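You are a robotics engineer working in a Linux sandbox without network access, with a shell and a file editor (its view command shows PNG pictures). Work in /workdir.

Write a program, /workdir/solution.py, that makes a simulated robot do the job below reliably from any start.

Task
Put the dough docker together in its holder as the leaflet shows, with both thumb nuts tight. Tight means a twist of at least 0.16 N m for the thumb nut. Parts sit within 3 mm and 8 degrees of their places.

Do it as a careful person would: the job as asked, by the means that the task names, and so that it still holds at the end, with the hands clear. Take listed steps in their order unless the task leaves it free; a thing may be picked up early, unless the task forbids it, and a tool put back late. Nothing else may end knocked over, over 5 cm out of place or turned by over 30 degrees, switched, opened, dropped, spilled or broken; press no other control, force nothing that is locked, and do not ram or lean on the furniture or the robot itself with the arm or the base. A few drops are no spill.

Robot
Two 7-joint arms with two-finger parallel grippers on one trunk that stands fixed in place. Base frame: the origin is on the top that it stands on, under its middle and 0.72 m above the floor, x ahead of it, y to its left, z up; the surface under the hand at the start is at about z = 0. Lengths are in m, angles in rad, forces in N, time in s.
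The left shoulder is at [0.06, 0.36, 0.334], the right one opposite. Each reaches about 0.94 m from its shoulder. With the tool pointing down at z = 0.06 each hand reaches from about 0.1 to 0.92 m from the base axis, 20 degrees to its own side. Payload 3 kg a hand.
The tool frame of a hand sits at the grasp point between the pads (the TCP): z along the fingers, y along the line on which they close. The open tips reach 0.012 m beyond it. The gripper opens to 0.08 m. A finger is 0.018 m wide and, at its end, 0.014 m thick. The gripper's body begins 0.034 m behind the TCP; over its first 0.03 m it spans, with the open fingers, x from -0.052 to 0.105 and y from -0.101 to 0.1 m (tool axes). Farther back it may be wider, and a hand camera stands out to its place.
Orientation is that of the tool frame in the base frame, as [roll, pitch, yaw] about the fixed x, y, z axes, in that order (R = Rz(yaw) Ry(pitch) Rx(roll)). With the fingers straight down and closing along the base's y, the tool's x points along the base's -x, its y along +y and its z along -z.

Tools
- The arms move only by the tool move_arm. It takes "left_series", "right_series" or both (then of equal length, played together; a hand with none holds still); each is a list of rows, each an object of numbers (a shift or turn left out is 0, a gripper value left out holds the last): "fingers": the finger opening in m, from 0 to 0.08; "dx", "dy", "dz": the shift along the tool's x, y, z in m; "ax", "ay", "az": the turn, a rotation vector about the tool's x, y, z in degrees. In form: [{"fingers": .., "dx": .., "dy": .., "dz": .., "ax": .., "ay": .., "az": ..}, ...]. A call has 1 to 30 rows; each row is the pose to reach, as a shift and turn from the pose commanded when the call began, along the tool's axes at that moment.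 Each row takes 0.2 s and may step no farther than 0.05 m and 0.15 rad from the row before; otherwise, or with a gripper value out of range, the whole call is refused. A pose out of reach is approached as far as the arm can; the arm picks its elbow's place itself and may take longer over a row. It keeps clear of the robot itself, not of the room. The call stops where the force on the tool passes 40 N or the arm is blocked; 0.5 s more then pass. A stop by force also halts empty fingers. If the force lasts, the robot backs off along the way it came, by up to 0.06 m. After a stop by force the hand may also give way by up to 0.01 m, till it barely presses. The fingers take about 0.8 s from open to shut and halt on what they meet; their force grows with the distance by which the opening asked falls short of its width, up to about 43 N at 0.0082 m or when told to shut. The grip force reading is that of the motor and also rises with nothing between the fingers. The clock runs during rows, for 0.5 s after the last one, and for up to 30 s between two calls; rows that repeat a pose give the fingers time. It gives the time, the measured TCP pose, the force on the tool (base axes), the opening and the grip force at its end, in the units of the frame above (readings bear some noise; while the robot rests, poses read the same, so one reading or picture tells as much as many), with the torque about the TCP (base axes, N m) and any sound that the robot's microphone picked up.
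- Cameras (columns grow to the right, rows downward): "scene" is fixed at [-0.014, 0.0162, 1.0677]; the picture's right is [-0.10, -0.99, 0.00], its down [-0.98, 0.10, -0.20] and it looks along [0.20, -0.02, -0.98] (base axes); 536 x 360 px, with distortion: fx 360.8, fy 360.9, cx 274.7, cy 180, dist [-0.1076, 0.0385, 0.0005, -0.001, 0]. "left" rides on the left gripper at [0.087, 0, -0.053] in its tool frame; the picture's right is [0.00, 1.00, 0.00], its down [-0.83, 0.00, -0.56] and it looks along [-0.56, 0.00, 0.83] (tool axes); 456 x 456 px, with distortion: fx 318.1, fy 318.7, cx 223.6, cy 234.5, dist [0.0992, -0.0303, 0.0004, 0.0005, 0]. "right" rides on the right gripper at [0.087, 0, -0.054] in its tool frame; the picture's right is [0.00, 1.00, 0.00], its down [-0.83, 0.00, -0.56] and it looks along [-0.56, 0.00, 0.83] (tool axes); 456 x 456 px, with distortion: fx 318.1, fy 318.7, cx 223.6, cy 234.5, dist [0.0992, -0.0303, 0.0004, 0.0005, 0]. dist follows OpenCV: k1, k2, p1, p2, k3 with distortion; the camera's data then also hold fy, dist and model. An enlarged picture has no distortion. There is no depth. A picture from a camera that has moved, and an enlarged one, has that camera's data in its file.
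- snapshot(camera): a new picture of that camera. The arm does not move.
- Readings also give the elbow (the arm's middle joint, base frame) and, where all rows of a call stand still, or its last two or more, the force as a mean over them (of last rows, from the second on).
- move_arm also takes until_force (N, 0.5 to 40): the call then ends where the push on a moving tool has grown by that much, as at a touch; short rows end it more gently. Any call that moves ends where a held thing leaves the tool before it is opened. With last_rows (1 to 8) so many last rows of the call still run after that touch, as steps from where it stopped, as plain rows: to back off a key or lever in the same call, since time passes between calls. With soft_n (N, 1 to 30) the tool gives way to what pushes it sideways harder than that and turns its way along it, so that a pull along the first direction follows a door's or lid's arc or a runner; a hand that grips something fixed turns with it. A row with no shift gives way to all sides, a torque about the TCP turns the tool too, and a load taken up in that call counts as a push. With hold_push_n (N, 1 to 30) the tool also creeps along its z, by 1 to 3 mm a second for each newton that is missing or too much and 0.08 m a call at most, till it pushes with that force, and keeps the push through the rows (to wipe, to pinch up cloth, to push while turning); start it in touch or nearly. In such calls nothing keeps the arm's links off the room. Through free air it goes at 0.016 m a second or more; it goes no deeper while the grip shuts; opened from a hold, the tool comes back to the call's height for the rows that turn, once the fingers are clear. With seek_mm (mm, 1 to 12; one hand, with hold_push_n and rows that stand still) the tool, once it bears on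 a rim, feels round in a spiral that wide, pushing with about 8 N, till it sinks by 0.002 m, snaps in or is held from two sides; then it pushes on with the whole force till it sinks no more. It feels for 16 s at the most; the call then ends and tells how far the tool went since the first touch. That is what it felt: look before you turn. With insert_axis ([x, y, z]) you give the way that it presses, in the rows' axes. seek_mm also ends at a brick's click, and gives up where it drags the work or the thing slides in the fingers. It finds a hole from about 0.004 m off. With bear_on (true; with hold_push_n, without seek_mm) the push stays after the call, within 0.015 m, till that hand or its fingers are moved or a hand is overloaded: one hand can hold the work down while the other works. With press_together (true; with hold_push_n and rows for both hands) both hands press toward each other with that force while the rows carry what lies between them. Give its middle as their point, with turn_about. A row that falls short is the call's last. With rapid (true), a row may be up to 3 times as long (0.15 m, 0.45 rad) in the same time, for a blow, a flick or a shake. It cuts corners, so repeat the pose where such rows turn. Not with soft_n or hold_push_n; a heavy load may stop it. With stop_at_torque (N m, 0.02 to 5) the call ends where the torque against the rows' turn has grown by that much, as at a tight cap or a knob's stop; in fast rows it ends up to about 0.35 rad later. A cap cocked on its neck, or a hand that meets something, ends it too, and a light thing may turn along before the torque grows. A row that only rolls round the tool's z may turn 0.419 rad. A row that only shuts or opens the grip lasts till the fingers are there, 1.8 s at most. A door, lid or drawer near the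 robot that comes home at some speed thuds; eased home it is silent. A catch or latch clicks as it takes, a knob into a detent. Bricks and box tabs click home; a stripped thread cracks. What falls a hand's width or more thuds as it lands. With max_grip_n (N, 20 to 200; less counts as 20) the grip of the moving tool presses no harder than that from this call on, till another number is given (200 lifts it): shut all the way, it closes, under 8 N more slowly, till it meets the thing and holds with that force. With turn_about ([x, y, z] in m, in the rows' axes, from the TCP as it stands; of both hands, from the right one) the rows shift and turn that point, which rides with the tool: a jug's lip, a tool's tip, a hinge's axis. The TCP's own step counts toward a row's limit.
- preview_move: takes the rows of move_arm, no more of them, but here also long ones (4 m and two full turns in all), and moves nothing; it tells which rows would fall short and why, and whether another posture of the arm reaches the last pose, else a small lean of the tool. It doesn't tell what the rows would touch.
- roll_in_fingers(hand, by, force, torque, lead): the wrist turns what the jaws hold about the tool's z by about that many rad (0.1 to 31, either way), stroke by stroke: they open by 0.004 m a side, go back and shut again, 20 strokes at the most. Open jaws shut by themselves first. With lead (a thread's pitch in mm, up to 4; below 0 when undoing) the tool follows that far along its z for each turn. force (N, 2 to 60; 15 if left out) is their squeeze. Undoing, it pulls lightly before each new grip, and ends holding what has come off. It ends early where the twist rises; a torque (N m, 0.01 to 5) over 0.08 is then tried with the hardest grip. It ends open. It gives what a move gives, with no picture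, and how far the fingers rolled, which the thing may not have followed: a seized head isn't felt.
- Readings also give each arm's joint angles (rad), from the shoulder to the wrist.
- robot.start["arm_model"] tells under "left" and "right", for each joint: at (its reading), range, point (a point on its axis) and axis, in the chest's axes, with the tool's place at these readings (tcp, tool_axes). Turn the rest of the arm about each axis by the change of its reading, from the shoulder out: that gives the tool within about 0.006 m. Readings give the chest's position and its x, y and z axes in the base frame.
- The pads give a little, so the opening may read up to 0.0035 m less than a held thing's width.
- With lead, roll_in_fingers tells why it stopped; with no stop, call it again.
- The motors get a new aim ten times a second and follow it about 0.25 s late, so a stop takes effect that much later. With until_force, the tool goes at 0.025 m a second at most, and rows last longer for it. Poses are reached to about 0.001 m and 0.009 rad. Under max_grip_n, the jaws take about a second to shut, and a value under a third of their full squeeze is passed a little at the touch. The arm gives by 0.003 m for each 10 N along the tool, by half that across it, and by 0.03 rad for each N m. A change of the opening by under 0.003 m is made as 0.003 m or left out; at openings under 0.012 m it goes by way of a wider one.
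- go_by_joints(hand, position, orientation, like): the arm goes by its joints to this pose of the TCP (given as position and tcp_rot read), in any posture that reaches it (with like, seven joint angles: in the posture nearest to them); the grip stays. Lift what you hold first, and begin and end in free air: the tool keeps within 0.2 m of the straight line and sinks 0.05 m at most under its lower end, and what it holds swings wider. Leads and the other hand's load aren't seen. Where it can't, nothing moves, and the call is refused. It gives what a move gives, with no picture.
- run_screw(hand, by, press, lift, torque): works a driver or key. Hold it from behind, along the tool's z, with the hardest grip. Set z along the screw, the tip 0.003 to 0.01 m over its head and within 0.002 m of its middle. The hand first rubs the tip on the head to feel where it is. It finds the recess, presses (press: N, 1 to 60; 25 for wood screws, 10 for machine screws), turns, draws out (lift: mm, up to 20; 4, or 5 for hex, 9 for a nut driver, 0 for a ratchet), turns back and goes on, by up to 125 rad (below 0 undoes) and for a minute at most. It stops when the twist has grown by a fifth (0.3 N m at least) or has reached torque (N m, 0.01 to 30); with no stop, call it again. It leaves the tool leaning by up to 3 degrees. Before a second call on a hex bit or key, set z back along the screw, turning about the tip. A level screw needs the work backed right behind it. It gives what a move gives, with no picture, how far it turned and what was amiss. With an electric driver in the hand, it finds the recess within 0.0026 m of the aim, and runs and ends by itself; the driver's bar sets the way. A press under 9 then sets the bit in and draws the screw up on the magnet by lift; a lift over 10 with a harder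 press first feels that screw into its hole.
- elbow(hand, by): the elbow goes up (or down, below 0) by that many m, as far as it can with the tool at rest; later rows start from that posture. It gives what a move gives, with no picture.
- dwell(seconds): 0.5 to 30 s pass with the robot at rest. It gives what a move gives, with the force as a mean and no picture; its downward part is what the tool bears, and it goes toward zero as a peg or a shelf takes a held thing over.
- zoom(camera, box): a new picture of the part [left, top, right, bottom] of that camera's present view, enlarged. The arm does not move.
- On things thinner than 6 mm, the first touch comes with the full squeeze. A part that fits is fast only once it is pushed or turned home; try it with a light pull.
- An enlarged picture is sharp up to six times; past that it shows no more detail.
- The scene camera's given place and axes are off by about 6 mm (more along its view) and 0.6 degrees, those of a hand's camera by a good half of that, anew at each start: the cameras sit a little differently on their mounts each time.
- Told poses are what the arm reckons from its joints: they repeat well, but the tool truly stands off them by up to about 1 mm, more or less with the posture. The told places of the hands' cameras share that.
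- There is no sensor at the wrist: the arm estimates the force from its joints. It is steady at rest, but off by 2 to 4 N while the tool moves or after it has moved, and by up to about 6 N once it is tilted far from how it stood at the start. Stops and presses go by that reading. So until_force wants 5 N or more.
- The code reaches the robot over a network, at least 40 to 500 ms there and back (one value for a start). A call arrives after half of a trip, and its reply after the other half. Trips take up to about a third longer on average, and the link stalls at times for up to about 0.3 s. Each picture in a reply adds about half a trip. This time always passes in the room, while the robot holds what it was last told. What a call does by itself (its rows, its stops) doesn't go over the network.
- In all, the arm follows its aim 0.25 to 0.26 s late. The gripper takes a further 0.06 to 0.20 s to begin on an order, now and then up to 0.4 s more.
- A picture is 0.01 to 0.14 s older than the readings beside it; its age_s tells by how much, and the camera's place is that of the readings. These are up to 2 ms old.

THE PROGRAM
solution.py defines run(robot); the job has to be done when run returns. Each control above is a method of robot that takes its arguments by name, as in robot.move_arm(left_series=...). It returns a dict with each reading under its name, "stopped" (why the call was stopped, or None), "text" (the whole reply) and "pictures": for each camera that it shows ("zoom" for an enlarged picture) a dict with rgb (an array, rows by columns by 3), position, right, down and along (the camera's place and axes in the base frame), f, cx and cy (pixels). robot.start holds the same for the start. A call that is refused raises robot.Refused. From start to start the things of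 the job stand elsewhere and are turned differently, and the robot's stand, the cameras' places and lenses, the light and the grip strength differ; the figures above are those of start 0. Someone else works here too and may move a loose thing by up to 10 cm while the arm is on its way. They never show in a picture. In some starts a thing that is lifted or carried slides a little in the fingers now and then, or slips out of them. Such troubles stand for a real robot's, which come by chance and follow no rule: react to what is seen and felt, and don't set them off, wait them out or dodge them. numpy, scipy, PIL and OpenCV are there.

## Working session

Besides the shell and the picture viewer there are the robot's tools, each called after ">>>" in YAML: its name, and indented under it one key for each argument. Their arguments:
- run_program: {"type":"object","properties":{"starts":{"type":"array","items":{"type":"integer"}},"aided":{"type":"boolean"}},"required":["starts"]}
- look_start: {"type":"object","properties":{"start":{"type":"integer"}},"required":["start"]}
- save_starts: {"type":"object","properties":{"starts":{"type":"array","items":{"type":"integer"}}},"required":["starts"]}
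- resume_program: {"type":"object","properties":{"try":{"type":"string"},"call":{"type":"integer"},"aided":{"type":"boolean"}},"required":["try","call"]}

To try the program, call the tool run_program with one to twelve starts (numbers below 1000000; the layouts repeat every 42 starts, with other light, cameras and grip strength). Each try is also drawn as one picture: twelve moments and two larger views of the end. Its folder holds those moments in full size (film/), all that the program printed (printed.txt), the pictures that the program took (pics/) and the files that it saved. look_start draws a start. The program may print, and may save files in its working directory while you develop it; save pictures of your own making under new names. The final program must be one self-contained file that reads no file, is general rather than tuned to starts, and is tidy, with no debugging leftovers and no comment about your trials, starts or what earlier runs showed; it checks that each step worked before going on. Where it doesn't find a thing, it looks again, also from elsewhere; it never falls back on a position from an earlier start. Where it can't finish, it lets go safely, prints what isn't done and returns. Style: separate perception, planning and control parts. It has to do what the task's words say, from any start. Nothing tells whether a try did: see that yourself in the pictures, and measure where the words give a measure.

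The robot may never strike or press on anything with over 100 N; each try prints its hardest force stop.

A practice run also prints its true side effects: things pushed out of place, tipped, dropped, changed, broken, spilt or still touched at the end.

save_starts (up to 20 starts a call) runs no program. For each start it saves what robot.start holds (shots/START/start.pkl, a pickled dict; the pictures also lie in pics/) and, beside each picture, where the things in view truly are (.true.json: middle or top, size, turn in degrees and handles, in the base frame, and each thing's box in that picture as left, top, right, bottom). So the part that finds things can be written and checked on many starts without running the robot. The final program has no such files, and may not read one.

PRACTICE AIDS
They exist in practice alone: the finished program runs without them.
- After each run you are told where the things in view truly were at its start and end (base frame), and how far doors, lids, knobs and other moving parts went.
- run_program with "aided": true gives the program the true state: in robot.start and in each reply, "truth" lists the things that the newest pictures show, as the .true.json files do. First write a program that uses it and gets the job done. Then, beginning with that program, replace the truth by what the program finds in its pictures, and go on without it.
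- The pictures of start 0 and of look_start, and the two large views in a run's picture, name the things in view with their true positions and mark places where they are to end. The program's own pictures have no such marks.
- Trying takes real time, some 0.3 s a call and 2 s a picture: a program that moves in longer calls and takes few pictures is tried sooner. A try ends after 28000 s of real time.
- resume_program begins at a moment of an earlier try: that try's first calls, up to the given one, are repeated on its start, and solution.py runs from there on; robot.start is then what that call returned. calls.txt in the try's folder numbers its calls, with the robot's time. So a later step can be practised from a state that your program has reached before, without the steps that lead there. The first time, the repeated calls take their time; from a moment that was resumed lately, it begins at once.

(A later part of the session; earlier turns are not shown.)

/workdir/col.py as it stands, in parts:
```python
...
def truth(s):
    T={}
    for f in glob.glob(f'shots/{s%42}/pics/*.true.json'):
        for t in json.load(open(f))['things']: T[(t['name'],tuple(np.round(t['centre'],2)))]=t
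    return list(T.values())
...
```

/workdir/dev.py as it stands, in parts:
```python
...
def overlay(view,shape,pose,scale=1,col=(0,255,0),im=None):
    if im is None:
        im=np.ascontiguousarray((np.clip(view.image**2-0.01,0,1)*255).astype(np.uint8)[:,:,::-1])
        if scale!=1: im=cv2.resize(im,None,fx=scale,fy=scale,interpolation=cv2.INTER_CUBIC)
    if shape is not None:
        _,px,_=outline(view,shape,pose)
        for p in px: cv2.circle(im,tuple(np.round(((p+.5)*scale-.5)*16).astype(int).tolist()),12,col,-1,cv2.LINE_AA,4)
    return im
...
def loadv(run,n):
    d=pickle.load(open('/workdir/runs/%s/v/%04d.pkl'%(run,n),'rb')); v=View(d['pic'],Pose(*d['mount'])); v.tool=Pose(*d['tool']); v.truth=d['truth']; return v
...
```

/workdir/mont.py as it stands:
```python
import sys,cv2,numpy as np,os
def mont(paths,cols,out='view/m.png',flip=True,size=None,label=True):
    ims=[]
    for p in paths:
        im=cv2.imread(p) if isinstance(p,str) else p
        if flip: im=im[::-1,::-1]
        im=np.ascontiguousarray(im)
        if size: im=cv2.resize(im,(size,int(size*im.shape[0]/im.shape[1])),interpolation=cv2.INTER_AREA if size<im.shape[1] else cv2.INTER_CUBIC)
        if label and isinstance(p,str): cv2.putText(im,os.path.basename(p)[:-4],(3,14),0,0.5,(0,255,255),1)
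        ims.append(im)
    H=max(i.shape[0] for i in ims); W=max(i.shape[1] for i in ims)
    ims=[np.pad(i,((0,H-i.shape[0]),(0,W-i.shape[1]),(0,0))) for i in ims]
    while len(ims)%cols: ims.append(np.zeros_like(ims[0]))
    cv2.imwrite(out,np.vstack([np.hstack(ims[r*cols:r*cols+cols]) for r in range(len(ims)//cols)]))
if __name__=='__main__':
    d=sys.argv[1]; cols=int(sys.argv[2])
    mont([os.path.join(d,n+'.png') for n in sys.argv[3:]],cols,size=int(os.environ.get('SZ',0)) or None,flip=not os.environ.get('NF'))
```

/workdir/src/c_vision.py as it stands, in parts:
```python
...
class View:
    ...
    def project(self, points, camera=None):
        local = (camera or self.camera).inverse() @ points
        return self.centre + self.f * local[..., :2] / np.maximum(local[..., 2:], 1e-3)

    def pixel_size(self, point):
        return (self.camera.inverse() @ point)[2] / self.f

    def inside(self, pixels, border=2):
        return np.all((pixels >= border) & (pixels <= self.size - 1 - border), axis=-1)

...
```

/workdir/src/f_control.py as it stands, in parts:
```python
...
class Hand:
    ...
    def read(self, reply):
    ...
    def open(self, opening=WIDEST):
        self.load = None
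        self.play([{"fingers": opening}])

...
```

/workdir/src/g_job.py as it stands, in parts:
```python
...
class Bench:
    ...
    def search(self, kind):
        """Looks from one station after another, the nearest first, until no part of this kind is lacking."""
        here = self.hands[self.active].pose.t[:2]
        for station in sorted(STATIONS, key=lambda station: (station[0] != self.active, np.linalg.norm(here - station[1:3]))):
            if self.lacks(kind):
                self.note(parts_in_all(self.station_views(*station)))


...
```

```bash
cd /workdir && for d in runs/0[12]*; do if [ -f $d/printed.txt ]; then n=$(grep -c "put_on \[" $d/dev.log 2>/dev/null); s=$(grep -o "the [a-z]* slipped" $d/printed.txt | awk '{printf "%s ",$2}'); echo "$d parts $n : $s"; fi; done | grep -v "parts 0"; cat hook_exp.py; cat src/a_common.py | sed -n 1,88p
```

```text
runs/010_start0 parts  : 
runs/011_start0 parts  : 
runs/012_start0 parts  : 
runs/012_start15 parts  : 
runs/012_start18 parts  : 
runs/012_start27 parts  : 
runs/013_start0 parts  : 
runs/018_start0 parts 16 : wheel 
runs/018_start1 parts 3 : 
runs/018_start2 parts 9 : 
runs/018_start3 parts 7 : 
runs/019_start1 parts 15 : wheel 
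runs/019_start20 parts 16 : 
runs/019_start21 parts 11 : wheel wheel 
runs/019_start34 parts 11 : 
runs/019_start6 parts 12 : wheel wheel 
runs/019_start7 parts 16 : 
runs/021_start1 parts 13 : collar wheel 
runs/021_start11 parts 16 : 
runs/021_start16 parts 7 : 
runs/021_start21 parts 16 : wheel 
runs/021_start3 parts 16 : 
runs/021_start34 parts 11 : wheel wheel 
runs/021_start6 parts 16 : 
runs/025_start10 parts 16 : wheel wheel spacer 
runs/025_start12 parts 16 : 
runs/025_start15 parts 16 : 
runs/025_start16 parts 8 : 
runs/025_start18 parts 16 : plate 
runs/025_start21 parts 12 : collar 
runs/025_start22 parts 16 : 
runs/025_start34 parts 16 : spacer 
runs/025_start7 parts 16 : wheel wheel 

_DROP = [5868, 4975]
def _tr(names=None):
    return [(t["name"].split()[-1], np.round(np.array(t["centre"]) * 1e3, 1).tolist(), round(t["yaw"], 1)) for t in (_TRUTH[0] or []) if "centre" in t and t["name"].split()[-1] in names]
_tw1 = Hand.let_go_twist
def _tw(self, o):
    r = _tw1(self, o); self.look_wide()
    dlog("T", [int(y) % 30 for z, y in sorted((c[2], y) for n, c, y in _tr(("wheel",)))], _tr(("nut",))); return r
Hand.let_go_twist = _tw
_run1 = run
def _drops(robot):
    b = Bench(robot); b.survey(); F = Fetcher(b); rng = np.random.default_rng(1); F.searched = set(SHAPES)
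    for k in ["spacer", "nut", "collar", "spacer", "nut", "wheel", "plate"] * 7:
        F.searched = set(SHAPES)
        if _T[0] > 1100: break
        if not any(p.kind == k for p in b.parts): continue
        try: hand, held = F.fetch(k); hand.rise(rng.uniform(0.08, 0.28))
        except Slipped as e: dlog("REAL", e); hand = b.hands[b.active]
        except GaveUp as e: dlog("GAVEUP", e); continue
        at = hand.pose.t.copy(); hand.open(); hand.rise(TRAVEL_HEIGHT); robot.dwell(seconds=1.5); b.glance(hand)
        seen = [t for t in _TRUTH[0] if t["name"].endswith(k)]
        robot.snapshot(camera="scene"); seen += [t for t in _TRUTH[0] if t["name"].endswith(k)]
        dlog("DROP", robot.calls, k, np.round(at * 1e3).tolist(), "|", repr(sorted({(*t["centre"], t.get("tilt")) for t in seen})))
def run(robot):
    if round(robot.start["left_position"][0] * 1e4) not in _DROP: return _run1(robot)
    try: _drops(_Spy(robot))
    except Exception: dlog(_tb.format_exc())
"""Puts the dough docker together in its holder and tightens its two thumb nuts.

The file has four parts: perception (what the hand cameras show), planning (which hand goes
where, clear of what), control (the calls to the robot) and the job itself.
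Lengths are in metres and angles in radians unless a name or a comment says otherwise.
"""
from dataclasses import dataclass
from functools import cached_property

import cv2
import numpy as np
from scipy.optimize import least_squares
from scipy.spatial import cKDTree
from scipy.spatial.transform import Rotation

MM = 1e-3
DEG = np.pi / 180
UP = np.array([0.0, 0.0, 1.0])
SIDES = ("left", "right")


def turn(vector):
    """The rotation matrix of a rotation vector."""
    return cv2.Rodrigues(np.asarray(vector, float))[0]


def turn_vector(matrix):
    return Rotation.from_matrix(matrix).as_rotvec()


def wrap(angle, period=2 * np.pi):
    return (angle + period / 2) % period - period / 2


class Pose:
    """A rigid placement: `pose @ pose` chains two, `pose @ points` places points."""

    def __init__(self, t=(0.0, 0.0, 0.0), R=None):
        self.t = np.array(t, float)
        self.R = np.eye(3) if R is None else np.array(R, float)

    def __matmul__(self, other):
        if isinstance(other, Pose):
            return Pose(self @ other.t, self.R @ other.R)
        return np.asarray(other, float) @ self.R.T + self.t

    def inverse(self):
        return Pose(-self.R.T @ self.t, self.R.T)

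    def shifted(self, shift):
        return Pose(self.t + shift, self.R)

    def at_height(self, z):
        return Pose([self.t[0], self.t[1], z], self.R)

    def turned(self, vector, about=None):
        """Turned by a rotation vector of the outer frame, about a point (or its own origin)."""
        about = self.t if about is None else about
        rotation = turn(vector)
        return Pose(about + rotation @ (self.t - about), rotation @ self.R)

    @property
    def yaw(self):
        return float(np.arctan2(self.R[1, 0], self.R[0, 0]))

    @property
    def lean(self):
        """The angle between its z axis and the vertical."""
        return float(np.arccos(np.clip(self.R[2, 2], -1, 1)))


def upright(position, yaw=0.0):
    return Pose(position, turn(yaw * UP))


def pointing_down(yaw, tilt=0.0):
    """Tool axes with the camera behind the fingers as seen along `yaw`; `tilt` raises the camera."""
    return turn(yaw * UP) @ np.diag([-1.0, 1.0, -1.0]) @ turn([0.0, tilt, 0.0])


def heading(tool):
    """The yaw of a tool pose, as `pointing_down` counts it."""
    return float(np.arctan2(-tool.R[0, 1], tool.R[1, 1]))


def tilt_of(tool):
    """The tilt of a tool pose, as `pointing_down` counts it."""
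    return float(np.arctan2(tool.R[2, 0], -tool.R[2, 2]))
```

```bash
cd /workdir && cat > t8.py <<'E'
import glob,re,collections,numpy as np
D=collections.defaultdict(list)
for f in sorted(glob.glob('runs/02[15]_*/dev.log')):
    kind=None; first=False
    for l in open(f):
        m=re.search(r">> put_on \['(\w+)'",l)
        if m: kind=m.group(1)
        if '<< best_way' in l: first=True
        m=re.search(r"<< measure_held \[(.*?)\] \[(.*?)\]",l)
        if m and first:
            first=False; t=np.array(m.group(1).split(),float); u=np.array(m.group(2).split(),float); D[kind].append((*t,*u[:2]))
for k,v in D.items():
    v=np.array(v); print(k,len(v),'z',np.sort(v[:,2]).round(1).tolist()); print('    x',np.sort(v[:,0]).round(1).tolist()[:4],np.sort(v[:,0]).round(1).tolist()[-4:])
E
python3 t8.py; for r in 025_start10 025_start7 025_start34 025_start18 021_start34; do python3 - <<E
import re
L=open('runs/$r/dev.log').read().split('\n')
for i,l in enumerate(L):
    m=re.search(r' w(\d+\.\d)',l)
    if m and float(m.group(1))<12 and i>3:
        p=[x for x in L[:i] if re.search(r' w\d+\.\d F',x)][-1]
        w=float(re.search(r' w(\d+\.\d)',p).group(1))
        if 19<w<60 and ('go_b' in l or abs(float(re.search(r', (\S+)\] h',l).group(1))-float(re.search(r', (\S+)\] h',p).group(1)))>2): print('$r',p[:70],'->',l[:75])
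E
done
```

```text
collar 28 z [3.0, 3.1, 3.2, 3.2, 3.3, 3.3, 3.3, 3.3, 3.4, 3.6, 3.7, 3.8, 3.8, 3.8, 3.9, 3.9, 4.0, 4.1, 4.2, 4.2, 4.2, 4.3, 4.3, 4.6, 4.8, 5.8, 6.1, 8.2]
    x [-1.1, -1.1, -0.6, -0.6] [0.8, 0.8, 0.8, 1.0]
wheel 88 z [2.5, 2.6, 2.6, 2.7, 2.8, 2.8, 2.9, 3.0, 3.0, 3.0, 3.0, 3.1, 3.1, 3.1, 3.2, 3.2, 3.2, 3.3, 3.3, 3.3, 3.3, 3.4, 3.4, 3.5, 3.5, 3.5, 3.6, 3.6, 3.6, 3.6, 3.6, 3.7, 3.7, 3.7, 3.8, 3.9, 3.9, 3.9, 4.0, 4.0, 4.0, 4.0, 4.1, 4.1, 4.1, 4.1, 4.1, 4.1, 4.2, 4.2, 4.2, 4.2, 4.2, 4.3, 4.3, 4.3, 4.3, 4.5, 4.5, 4.7, 4.8, 4.9, 4.9, 4.9, 5.0, 5.0, 5.1, 5.2, 5.2, 5.2, 5.3, 5.3, 5.4, 5.4, 5.7, 5.7, 6.1, 6.2, 6.2, 6.3, 6.6, 6.8, 7.1, 7.2, 7.4, 7.8, 9.1, 9.4]
    x [-1.2, -1.1, -1.1, -1.1] [1.5, 1.6, 2.0, 2.1]
spacer 75 z [0.9, 1.1, 1.3, 1.4, 1.5, 1.6, 1.7, 1.7, 1.9, 2.1, 2.1, 2.2, 2.2, 2.2, 2.2, 2.2, 2.3, 2.3, 2.3, 2.4, 2.4, 2.4, 2.4, 2.5, 2.5, 2.5, 2.6, 2.6, 2.6, 2.6, 2.6, 2.7, 2.8, 2.8, 2.9, 2.9, 2.9, 3.0, 3.0, 3.0, 3.1, 3.1, 3.1, 3.1, 3.1, 3.2, 3.2, 3.2, 3.4, 3.4, 3.6, 3.6, 3.6, 3.7, 3.7, 3.7, 3.9, 4.0, 4.2, 4.4, 4.4, 4.5, 4.5, 4.7, 4.7, 4.8, 4.9, 5.0, 5.2, 5.2, 5.3, 6.6, 6.9, 9.4, 10.0]
    x [-1.7, -1.2, -1.2, -1.0] [1.4, 1.6, 1.9, 3.6]
plate 11 z [2.9, 3.1, 3.5, 3.8, 3.8, 3.9, 4.2, 4.3, 4.6, 5.5, 6.5]
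    x [-2.2, -0.7, -0.2, -0.1] [0.5, 0.7, 0.8, 1.1]
nut 21 z [-2.0, -0.8, -0.5, -0.4, -0.2, -0.1, 0.2, 0.4, 0.5, 0.7, 0.8, 0.9, 1.0, 1.1, 1.1, 1.3, 1.5, 1.6, 2.3, 2.6, 4.3]
    x [-0.3, -0.3, -0.1, -0.1] [1.7, 1.7, 2.3, 2.5]
025_start10  706.2 #329 move l [378.4, -228.9, 13.4] h0.3 t-0.1 w19.8 F [2.6, 1.2, ->  707.8 #330 move l [378.8, -229.1, 96.7] h0.3 t0.0 w0.0 F [2.6, 0.5, 0.0] M
025_start34  546.2 #332 move l [318.9, 144.0, 40.4] h119.9 t-24.9 w19.7 F [-0.4, - ->  548.4 #333 move l [314.4, 151.7, 24.7] h119.7 t-24.9 w0.0 F [1.3, -1.1, 0.
025_start18  688.1 #400 move l [248.9, -243.7, 15.8] h-46.5 t13.9 w25.4 F [0.3, 1. ->  689.9 #401 move l [258.5, -252.9, 169.9] h-46.4 t14.0 w0.0 F [-1.9, -0.2, 
```

```bash
cd /workdir && ls runs | tail -30; grep -h "DROP\|GAVEUP\|REAL" runs/02[0-4]*/dev.log | cut -c1-260 | head -60
```

```text
019_start34
019_start4
019_start5
019_start6
019_start7
019_start8
020_start16
020_start6
021_start1
021_start11
021_start16
021_start21
021_start3
021_start34
021_start4
021_start5
021_start6
022_start34
023_start34
024_start34
025_start10
025_start12
025_start15
025_start16
025_start18
025_start21
025_start22
025_start34
025_start7
026_start21
 139.7 DROP 82 spacer [210.0, -141.0, 183.0] | [(0.125, -0.264, 0.005, 0), (0.211, -0.141, 0.005, 0), (0.255, -0.263, 0.005, 0), (0.26, -0.192, 0.005, 0), (0.346, -0.311, 0.005, 0)]
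 169.2 DROP 94 nut [331.0, -135.0, 271.0] | [(0.183, 0.149, 0.008, 0), (0.328, -0.128, 0.008, 0)]
 207.5 DROP 106 collar [133.0, -150.0, 108.0] | [(0.129, -0.151, 0.005, 0), (0.525, 0.096, 0.005, 0)]
 232.1 DROP 120 spacer [212.0, -142.0, 270.0] | [(0.125, -0.264, 0.005, 0), (0.211, -0.141, 0.005, 0), (0.255, -0.263, 0.005, 0), (0.26, -0.192, 0.005, 0), (0.346, -0.311, 0.005, 0)]
 257.8 DROP 132 nut [318.0, -151.0, 143.0] | [(0.183, 0.149, 0.008, 0), (0.315, -0.151, 0.008, 0)]
 290.7 DROP 145 wheel [164.0, 1.0, 165.0] | [(0.165, 0.002, 0.005, 0), (0.315, 0.105, 0.005, 0), (0.354, 0.247, 0.005, 0), (0.429, -0.133, 0.005, 0), (0.454, 0.053, 0.005, 0), (0.498, 0.188, 0.005, 0)]
 312.8 DROP 157 plate [437.0, -212.0, 246.0] | [(0.438, -0.212, 0.005, 0)]
 343.9 DROP 170 spacer [212.0, -142.0, 162.0] | [(0.125, -0.264, 0.005, 0), (0.211, -0.142, 0.005, 0), (0.255, -0.263, 0.005, 0), (0.26, -0.192, 0.005, 0), (0.346, -0.311, 0.005, 0)]
 366.0 DROP 182 nut [316.0, -151.0, 189.0] | [(0.183, 0.149, 0.008, 0), (0.315, -0.15, 0.008, 0)]
 400.8 DROP 194 collar [144.0, -155.0, 85.0] | [(0.141, -0.154, 0.005, 0), (0.525, 0.096, 0.005, 0)]
 421.4 DROP 206 spacer [212.0, -143.0, 230.0] | [(0.125, -0.264, 0.005, 0), (0.211, -0.143, 0.005, 0), (0.255, -0.263, 0.005, 0), (0.26, -0.192, 0.005, 0), (0.346, -0.311, 0.005, 0)]
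 444.0 DROP 218 nut [315.0, -150.0, 187.0] | [(0.183, 0.149, 0.008, 0), (0.314, -0.15, 0.008, 0)]
 475.9 DROP 231 wheel [163.0, 1.0, 145.0] | [(0.164, 0.002, 0.005, 0), (0.315, 0.105, 0.005, 0), (0.354, 0.247, 0.005, 0), (0.429, -0.133, 0.005, 0), (0.454, 0.053, 0.005, 0), (0.498, 0.188, 0.005, 0)]
 498.0 DROP 243 plate [437.0, -212.0, 238.0] | [(0.438, -0.212, 0.005, 0)]
 529.1 DROP 256 spacer [211.0, -143.0, 141.0] | [(0.125, -0.264, 0.005, 0), (0.211, -0.142, 0.005, 0), (0.255, -0.263, 0.005, 0), (0.26, -0.192, 0.005, 0), (0.346, -0.311, 0.005, 0)]
 550.8 DROP 268 nut [315.0, -150.0, 170.0] | [(0.183, 0.149, 0.008, 0), (0.315, -0.15, 0.008, 0)]
 572.8 DROP 280 collar [158.0, -154.0, 107.0] | [(0.155, -0.154, 0.005, 0), (0.525, 0.096, 0.005, 0)]
 592.7 DROP 292 spacer [211.0, -142.0, 160.0] | [(0.125, -0.264, 0.005, 0), (0.211, -0.142, 0.005, 0), (0.255, -0.263, 0.005, 0), (0.26, -0.192, 0.005, 0), (0.346, -0.311, 0.005, 0)]
 615.0 DROP 304 nut [315.0, -149.0, 120.0] | [(0.183, 0.149, 0.008, 0), (0.315, -0.149, 0.008, 0)]
 645.8 DROP 317 wheel [164.0, 2.0, 133.0] | [(0.163, 0.0, 0.005, 0), (0.315, 0.105, 0.005, 0), (0.354, 0.247, 0.005, 0), (0.429, -0.133, 0.005, 0), (0.454, 0.053, 0.005, 0), (0.498, 0.188, 0.005, 0)]
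 668.4 DROP 329 plate [437.0, -213.0, 230.0] | [(0.439, -0.212, 0.005, 0)]
 699.4 DROP 342 spacer [211.0, -141.0, 137.0] | [(0.125, -0.264, 0.005, 0), (0.21, -0.141, 0.005, 0), (0.255, -0.263, 0.005, 0), (0.26, -0.192, 0.005, 0), (0.346, -0.311, 0.005, 0)]
 721.4 DROP 354 nut [316.0, -149.0, 178.0] | [(0.183, 0.149, 0.008, 0), (0.316, -0.15, 0.008, 0)]
 742.9 DROP 365 collar [171.0, -153.0, 277.0] | [(0.169, -0.153, 0.005, 0), (0.525, 0.096, 0.005, 0)]
 763.0 DROP 377 spacer [212.0, -142.0, 272.0] | [(0.125, -0.264, 0.005, 0), (0.21, -0.142, 0.005, 0), (0.255, -0.263, 0.005, 0), (0.26, -0.192, 0.005, 0), (0.346, -0.311, 0.005, 0)]
 785.3 DROP 389 nut [316.0, -149.0, 225.0] | [(0.183, 0.149, 0.008, 0), (0.406, -0.265, 0.008, 180)]
 818.1 DROP 402 wheel [164.0, -0.0, 189.0] | [(0.163, -0.001, 0.005, 0), (0.315, 0.105, 0.005, 0), (0.354, 0.247, 0.005, 0), (0.429, -0.133, 0.005, 0), (0.454, 0.053, 0.005, 0), (0.498, 0.188, 0.005, 0)]
 842.3 DROP 416 plate [438.0, -212.0, 135.0] | [(0.434, -0.193, 0.005, 180)]
 873.3 DROP 429 spacer [210.0, -142.0, 112.0] | [(0.125, -0.264, 0.005, 0), (0.21, -0.142, 0.005, 0), (0.255, -0.263, 0.005, 0), (0.26, -0.192, 0.005, 0), (0.346, -0.311, 0.005, 0)]
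 903.6 DROP 442 nut [181.0, 150.0, 274.0] | [(0.181, 0.149, 0.008, 0)]
 936.4 DROP 455 collar [185.0, -153.0, 183.0] | [(0.183, -0.153, 0.005, 0), (0.525, 0.096, 0.005, 0)]
 970.3 DROP 474 spacer [261.0, -192.0, 103.0] | [(0.188, -0.21, 0.005, 0), (0.255, -0.263, 0.005, 0), (0.26, -0.192, 0.005, 0), (0.346, -0.311, 0.005, 0)]
1006.6 DROP 487 nut [182.0, 149.0, 204.0] | [(0.182, 0.149, 0.008, 0)]
1031.1 DROP 499 wheel [163.0, -1.0, 236.0] | [(0.163, 0.0, 0.005, 0), (0.315, 0.105, 0.005, 0), (0.354, 0.247, 0.005, 0), (0.429, -0.133, 0.005, 0), (0.454, 0.053, 0.005, 0), (0.498, 0.188, 0.005, 0)]
1053.7 DROP 511 plate [409.0, -198.0, 202.0] | [(0.445, -0.191, 0.005, 180)]
1084.0 DROP 524 spacer [261.0, -192.0, 264.0] | [(0.188, -0.21, 0.005, 0), (0.255, -0.263, 0.005, 0), (0.261, -0.192, 0.005, 0), (0.346, -0.311, 0.005, 0)]
1115.7 DROP 537 nut [181.0, 149.0, 88.0] | [(0.182, 0.149, 0.008, 0)]
 140.4 DROP 82 spacer [264.0, -13.0, 182.0] | [(0.165, -0.12, 0.005, 0), (0.189, 0.124, 0.005, 0), (0.261, -0.013, 0.005, 0), (0.302, -0.159, 0.005, 0), (0.403, -0.169, 0.005, 0)]
 187.6 DROP 102 nut [346.0, -95.0, 270.0] | [(0.239, -0.154, 0.008, 0), (0.347, -0.094, 0.008, 0)]
 222.1 DROP 116 collar [396.0, -113.0, 109.0] | [(0.397, -0.113, 0.005, 0), (0.52, 0.187, 0.005, 0)]
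 244.0 DROP 128 spacer [260.0, -12.0, 270.0] | [(0.165, -0.12, 0.005, 0), (0.189, 0.124, 0.005, 0), (0.26, -0.011, 0.005, 0), (0.302, -0.159, 0.005, 0), (0.403, -0.169, 0.005, 0)]
 265.9 DROP 140 nut [346.0, -94.0, 143.0] | [(0.239, -0.154, 0.008, 0), (0.346, -0.094, 0.008, 0)]
 290.0 DROP 152 wheel [243.0, 170.0, 165.0] | [(0.173, 0.007, 0.005, 0), (0.204, 0.264, 0.005, 0), (0.247, 0.169, 0.005, 0), (0.351, 0.182, 0.005, 0), (0.446, 0.215, 0.005, 0), (0.569, 0.103, 0.005, 0)]
 324.8 DROP 165 plate [350.0, -238.0, 245.0] | [(0.351, -0.239, 0.005, 0)]
 357.6 DROP 178 spacer [258.0, -11.0, 161.0] | [(0.165, -0.12, 0.005, 0), (0.189, 0.124, 0.005, 0), (0.258, -0.011, 0.005, 0), (0.302, -0.159, 0.005, 0), (0.403, -0.169, 0.005, 0)]
 390.4 DROP 191 nut [346.0, -93.0, 189.0] | [(0.239, -0.154, 0.008, 0), (0.347, -0.094, 0.008, 0)]
 425.1 DROP 205 collar [396.0, -113.0, 85.0] | [(0.397, -0.113, 0.005, 0), (0.52, 0.187, 0.005, 0)]
 447.2 DROP 217 spacer [257.0, -11.0, 231.0] | [(0.165, -0.12, 0.005, 0), (0.189, 0.124, 0.005, 0), (0.257, -0.011, 0.005, 0), (0.302, -0.159, 0.005, 0), (0.403, -0.169, 0.005, 0)]
 469.5 DROP 229 nut [346.0, -94.0, 188.0] | [(0.239, -0.154, 0.008, 0), (0.347, -0.093, 0.008, 0)]
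 493.0 DROP 241 wheel [233.0, 176.0, 145.0] | [(0.173, 0.007, 0.005, 0), (0.204, 0.264, 0.005, 0), (0.235, 0.176, 0.005, 0), (0.351, 0.182, 0.005, 0), (0.446, 0.215, 0.005, 0), (0.569, 0.103, 0.005, 0)]
 526.9 DROP 254 plate [350.0, -238.0, 238.0] | [(0.351, -0.239, 0.005, 0)]
 561.1 DROP 267 spacer [257.0, -12.0, 141.0] | [(0.165, -0.12, 0.005, 0), (0.189, 0.124, 0.005, 0), (0.257, -0.009, 0.005, 0), (0.302, -0.159, 0.005, 0), (0.403, -0.169, 0.005, 0)]
 582.8 DROP 279 nut [346.0, -92.0, 171.0] | [(0.239, -0.154, 0.008, 0), (0.347, -0.092, 0.008, 0)]
 604.6 DROP 291 collar [396.0, -112.0, 107.0] | [(0.396, -0.112, 0.005, 0), (0.52, 0.187, 0.005, 0)]
 627.1 DROP 303 spacer [257.0, -9.0, 160.0] | [(0.165, -0.12, 0.005, 0), (0.189, 0.124, 0.005, 0), (0.257, -0.009, 0.005, 0), (0.302, -0.159, 0.005, 0), (0.403, -0.169, 0.005, 0)]
 650.2 DROP 315 nut [346.0, -92.0, 121.0] | [(0.239, -0.154, 0.008, 0), (0.346, -0.091, 0.008, 0)]
 672.4 DROP 327 wheel [242.0, 190.0, 133.0] | [(0.173, 0.007, 0.005, 0), (0.204, 0.264, 0.005, 0), (0.241, 0.188, 0.005, 0), (0.351, 0.182, 0.005, 0), (0.446, 0.215, 0.005, 0), (0.569, 0.103, 0.005, 0)]
 706.6 DROP 340 plate [349.0, -238.0, 230.0] | [(0.351, -0.238, 0.005, 0)]
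 739.9 DROP 353 spacer [257.0, -10.0, 136.0] | [(0.165, -0.12, 0.005, 0), (0.189, 0.124, 0.005, 0), (0.257, -0.009, 0.005, 0), (0.403, -0.169, 0.005, 0)]
 762.0 DROP 365 nut [346.0, -91.0, 176.0] | [(0.239, -0.154, 0.008, 0), (0.346, -0.091, 0.008, 0)]
```

```bash
cd /workdir && grep -l "DROP 389" runs/020*/dev.log; python3 - <<'E'
from dev import *
import glob
run=[r for r in ('020_start16','020_start6') if 'DROP 389 nut' in open('runs/%s/dev.log'%r).read()][0]
ims=[]
for f in sorted(glob.glob('runs/%s/v/*.pkl'%run)):
    n=int(f[-8:-4])
    if n<388: continue
    v=loadv(run,n); p=v.project(np.array([0.406,-0.265,0.008]))
    if v.inside(p,20):
        r=int(0.03/v.pixel_size(np.array([0.406,-0.265,0.008])))
        im=overlay(v,None,None); x,y=p.astype(int)
        c=im[max(0,y-r):y+r,max(0,x-r):x+r]
        print(n,r,[ (t['name'],t.get('tilt')) for t in v.truth if 'nut' in t['name']])
        ims.append(cv2.resize(c,(240,240),interpolation=cv2.INTER_CUBIC))
cv2.imwrite('view/m.png',np.hstack(ims[:5]))
print(v.truth[0])
E
cat t5.out | tail -n +28 | cut -c1-200
```

```text
 10 wheel [0.62  0.005] [0.34  0.035] ('left', -29, -18, 0.069, 0.057, 1.3) slide (('left', -29, -18, 0.069, 0.057, 1.3), array([-0.038, -0.011]))
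    10 wheel [ 0.582 -0.006] [0.302 0.024] ('right', -29, 0, 0.069, 0.057, 0.2) slide 
 10 wheel [0.148 0.236] [-0.132  0.266] ('right', 113, -25, 0.069, 0.057, 1.3) slide (('right', 113, -18, 0.069, 0.057, 1.6), array([ 0.025, -0.032]))
    10 wheel [0.173 0.204] [-0.107  0.234] ('right', 113, 0, 0.069, 0.057, 0.2) slide 
 11 wheel [0.653 0.068] [0.373 0.098] ('left', 6, -25, 0.069, 0.057, 1.3) slide (('left', 6, -25, 0.069, 0.057, 1.3), array([-0.059,  0.009]))
    11 wheel [0.594 0.077] [0.314 0.107] ('left', 6, 0, 0.069, 0.057, 0.1) slide 
 12 wheel [0.235 0.315] [-0.045  0.245] ('left', -73, 44, 0.08, 0.057, 2.6) slide (('right', 122, 0, 0.0, 0.0, 0.4), array([-0.011,  0.017]))
    12 wheel [0.224 0.332] [-0.056  0.262] ('left', -43, 48, 0.08, 0.057, 6.3) slide (('left', -58, 40, 0.0, 0.0, 0.8), array([-0.011,  0.017]))
    12 wheel [0.214 0.349] [-0.066  0.279] [] slide (('right', 92, -25, 0.08, 0.08, 1.5), array([-0.02 , -0.001]))
    12 wheel [0.194 0.348] [-0.086  0.278] [] slide None
 15 wheel [ 0.173 -0.263] [-0.107 -0.133] ('left', -107, -25, 0.069, 0.057, 1.8) slide (('left', -137, -18, 0.069, 0.057, 2.0), array([ 0.068, -0.042]))
    15 wheel [ 0.241 -0.305] [-0.04  -0.175] ('left', -137, -10, 0.069, 0.057, 1.4) slide 
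 16 wheel [ 0.084 -0.06 ] [-0.146  0.02 ] ('left', 10, 30, 0.08, 0.057, 2.9) slide (('right', 175, -25, 0.08, 0.08, 1.4), array([-0.002, -0.02 ]))
    16 wheel [ 0.082 -0.08 ] [-0.148  0.   ] ('left', -20, 30, 0.08, 0.057, 2.5) slide (('left', -20, 30, 0.069, 0.057, 2.6), array([ 0.017, -0.036]))
    16 wheel [ 0.099 -0.116] [-0.131 -0.036] ('left', 160, -18, 0.069, 0.057, 2.7) slide (('left', 160, -18, 0.069, 0.057, 2.7), array([ 0.02 , -0.002]))
    16 wheel [ 0.119 -0.118] [-0.111 -0.038] ('left', 10, 14, 0.069, 0.057, 1.8) slide 
 16 wheel [0.085 0.17 ] [-0.145  0.25 ] ('right', -37, 30, 0.069, 0.057, 1.2) slide (('right', -37, 30, 0.069, 0.057, 1.2), array([ 0.056, -0.022]))
    16 wheel [0.141 0.148] [-0.089  0.228] ('right', -7, 0, 0.069, 0.057, 0.1) slide 
 16 wheel [0.578 0.05 ] [0.348 0.13 ] ('left', -14, -18, 0.069, 0.057, 1.1) slide (('left', 1, -14, 0.08, 0.08, 0.1), array([-0.001,  0.08 ]))
    16 wheel [0.577 0.13 ] [0.347 0.21 ] ('left', -14, 0, 0.069, 0.057, 0.0) slide 
 17 wheel [0.065 0.165] [-0.215  0.095] ('right', -22, 44, 0.069, 0.057, 1.6) slide (('left', -22, 44, 0.069, 0.057, 2.3), array([0.074, 0.031]))
    17 wheel [0.139 0.196] [-0.141  0.126] ('right', 98, 0, 0.069, 0.057, 0.5) slide 
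 20 spacer [ 0.014 -0.189] [-0.216 -0.109] ('right', 150, 44, 0.08, 0.022, 3.4) slide 
 20 plate [ 0.339 -0.173] [ 0.109 -0.093] [] slide (('left', 90, -25, 0.08, 0.08, 0.2), array([-0.  , -0.04]))
    20 plate [ 0.339 -0.213] [ 0.109 -0.133] ('left', 0, 0, 0.08, 0.028, 1.5) slide 
 21 wheel [0.011 0.195] [-0.219  0.175] ('left', -160, 44, 0.069, 0.057, 2.5) slide (('left', -160, 44, 0.069, 0.057, 2.5), array([ 0.036, -0.017]))Traceback (most recent call last):
  File "<stdin>", line 3, in <module>
IndexError: list index out of range
```

View /workdir/view/m.png

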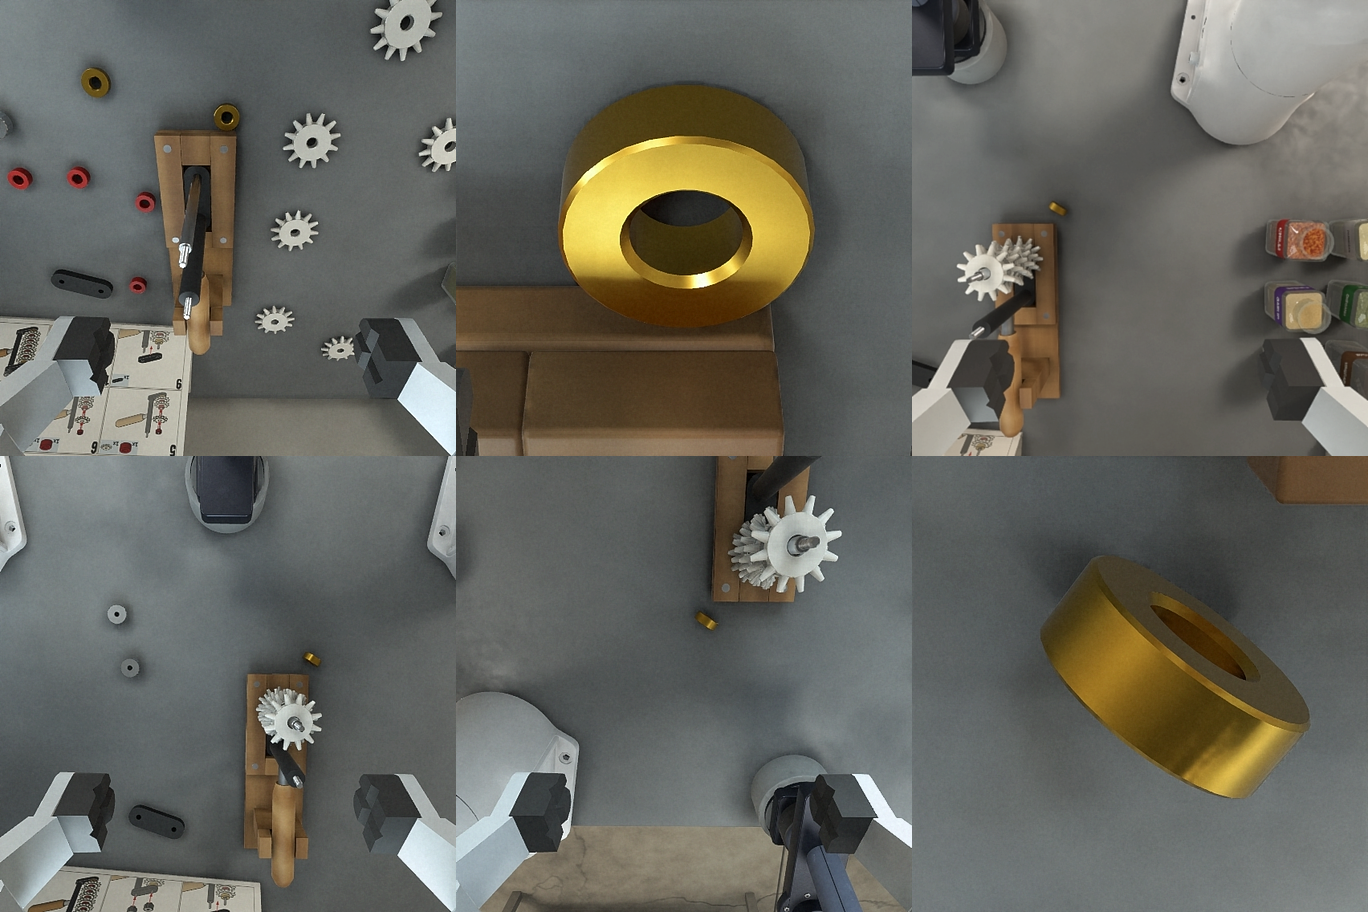

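```bash
cd /workdir && grep -l "DROP 389" runs/*/dev.log; python3 - <<'E'
from dev import *
import glob
run=[r.split('/')[1] for r in glob.glob('runs/02*/dev.log') if 'DROP 389 nut' in open(r).read()][0]
ims=[]
for f in sorted(glob.glob('runs/%s/v/*.pkl'%run)):
    n=int(f[-8:-4])
    if n<388: continue
    v=loadv(run,n); p=v.project(np.array([0.406,-0.265,0.008]))
    if v.inside(p,20):
        r=int(0.03/v.pixel_size(np.array([0.406,-0.265,0.008])))
        im=overlay(v,None,None); x,y=p.astype(int)
        c=im[max(0,y-r):y+r,max(0,x-r):x+r]
        print(n,r,[ (t['name'],t.get('tilt')) for t in v.truth if 'nut' in t['name']])
        ims.append(cv2.resize(c,(240,240),interpolation=cv2.INTER_CUBIC))
row=np.hstack((ims+[ims[0]*0]*5)[:5])
# close views of nuts on the table
L=[l for l in open('runs/025_start12/dev.log') if 'fit nut' in l]
ns=sorted({int(l.split('#')[1].split()[0]) for l in L})[:5]
row2=np.hstack([cv2.resize(overlay(loadv('025_start12',n),None,None),(240,240),interpolation=cv2.INTER_AREA) for n in ns])
cv2.imwrite('view/m.png',np.vstack([row,row2]))
print(v.truth[0])
E
```

```text
runs/021_start4/dev.log
388 32 [('thumb nut', 0), ('thumb nut', 180)]
404 33 [('thumb nut', 0), ('thumb nut', 180)]
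406 33 [('thumb nut', 0), ('thumb nut', 180)]
415 33 [('thumb nut', 0), ('thumb nut', 180)]
419 23 [('thumb nut', 0), ('thumb nut', 180)]
428 23 [('thumb nut', 0), ('thumb nut', 180)]
445 23 [('thumb nut', 0), ('thumb nut', 180)]
454 23 [('thumb nut', 0), ('thumb nut', 180)]
457 24 [('thumb nut', 0), ('thumb nut', 180)]
462 24 [('thumb nut', 0), ('thumb nut', 180)]
464 25 [('thumb nut', 0), ('thumb nut', 180)]
473 25 [('thumb nut', 0), ('thumb nut', 180)]
501 31 [('thumb nut', 0), ('thumb nut', 180)]
510 31 [('thumb nut', 0), ('thumb nut', 180)]
514 25 [('thumb nut', 0), ('thumb nut', 180)]
523 25 [('thumb nut', 0), ('thumb nut', 180)]
{'name': 'brass collar', 'centre': [0.183, -0.153, 0.005], 'size': [0.025, 0.025, 0.009], 'yaw': 145.0, 'tilt': 0, 'foot_top_z': [0.0, 0.009]}
```

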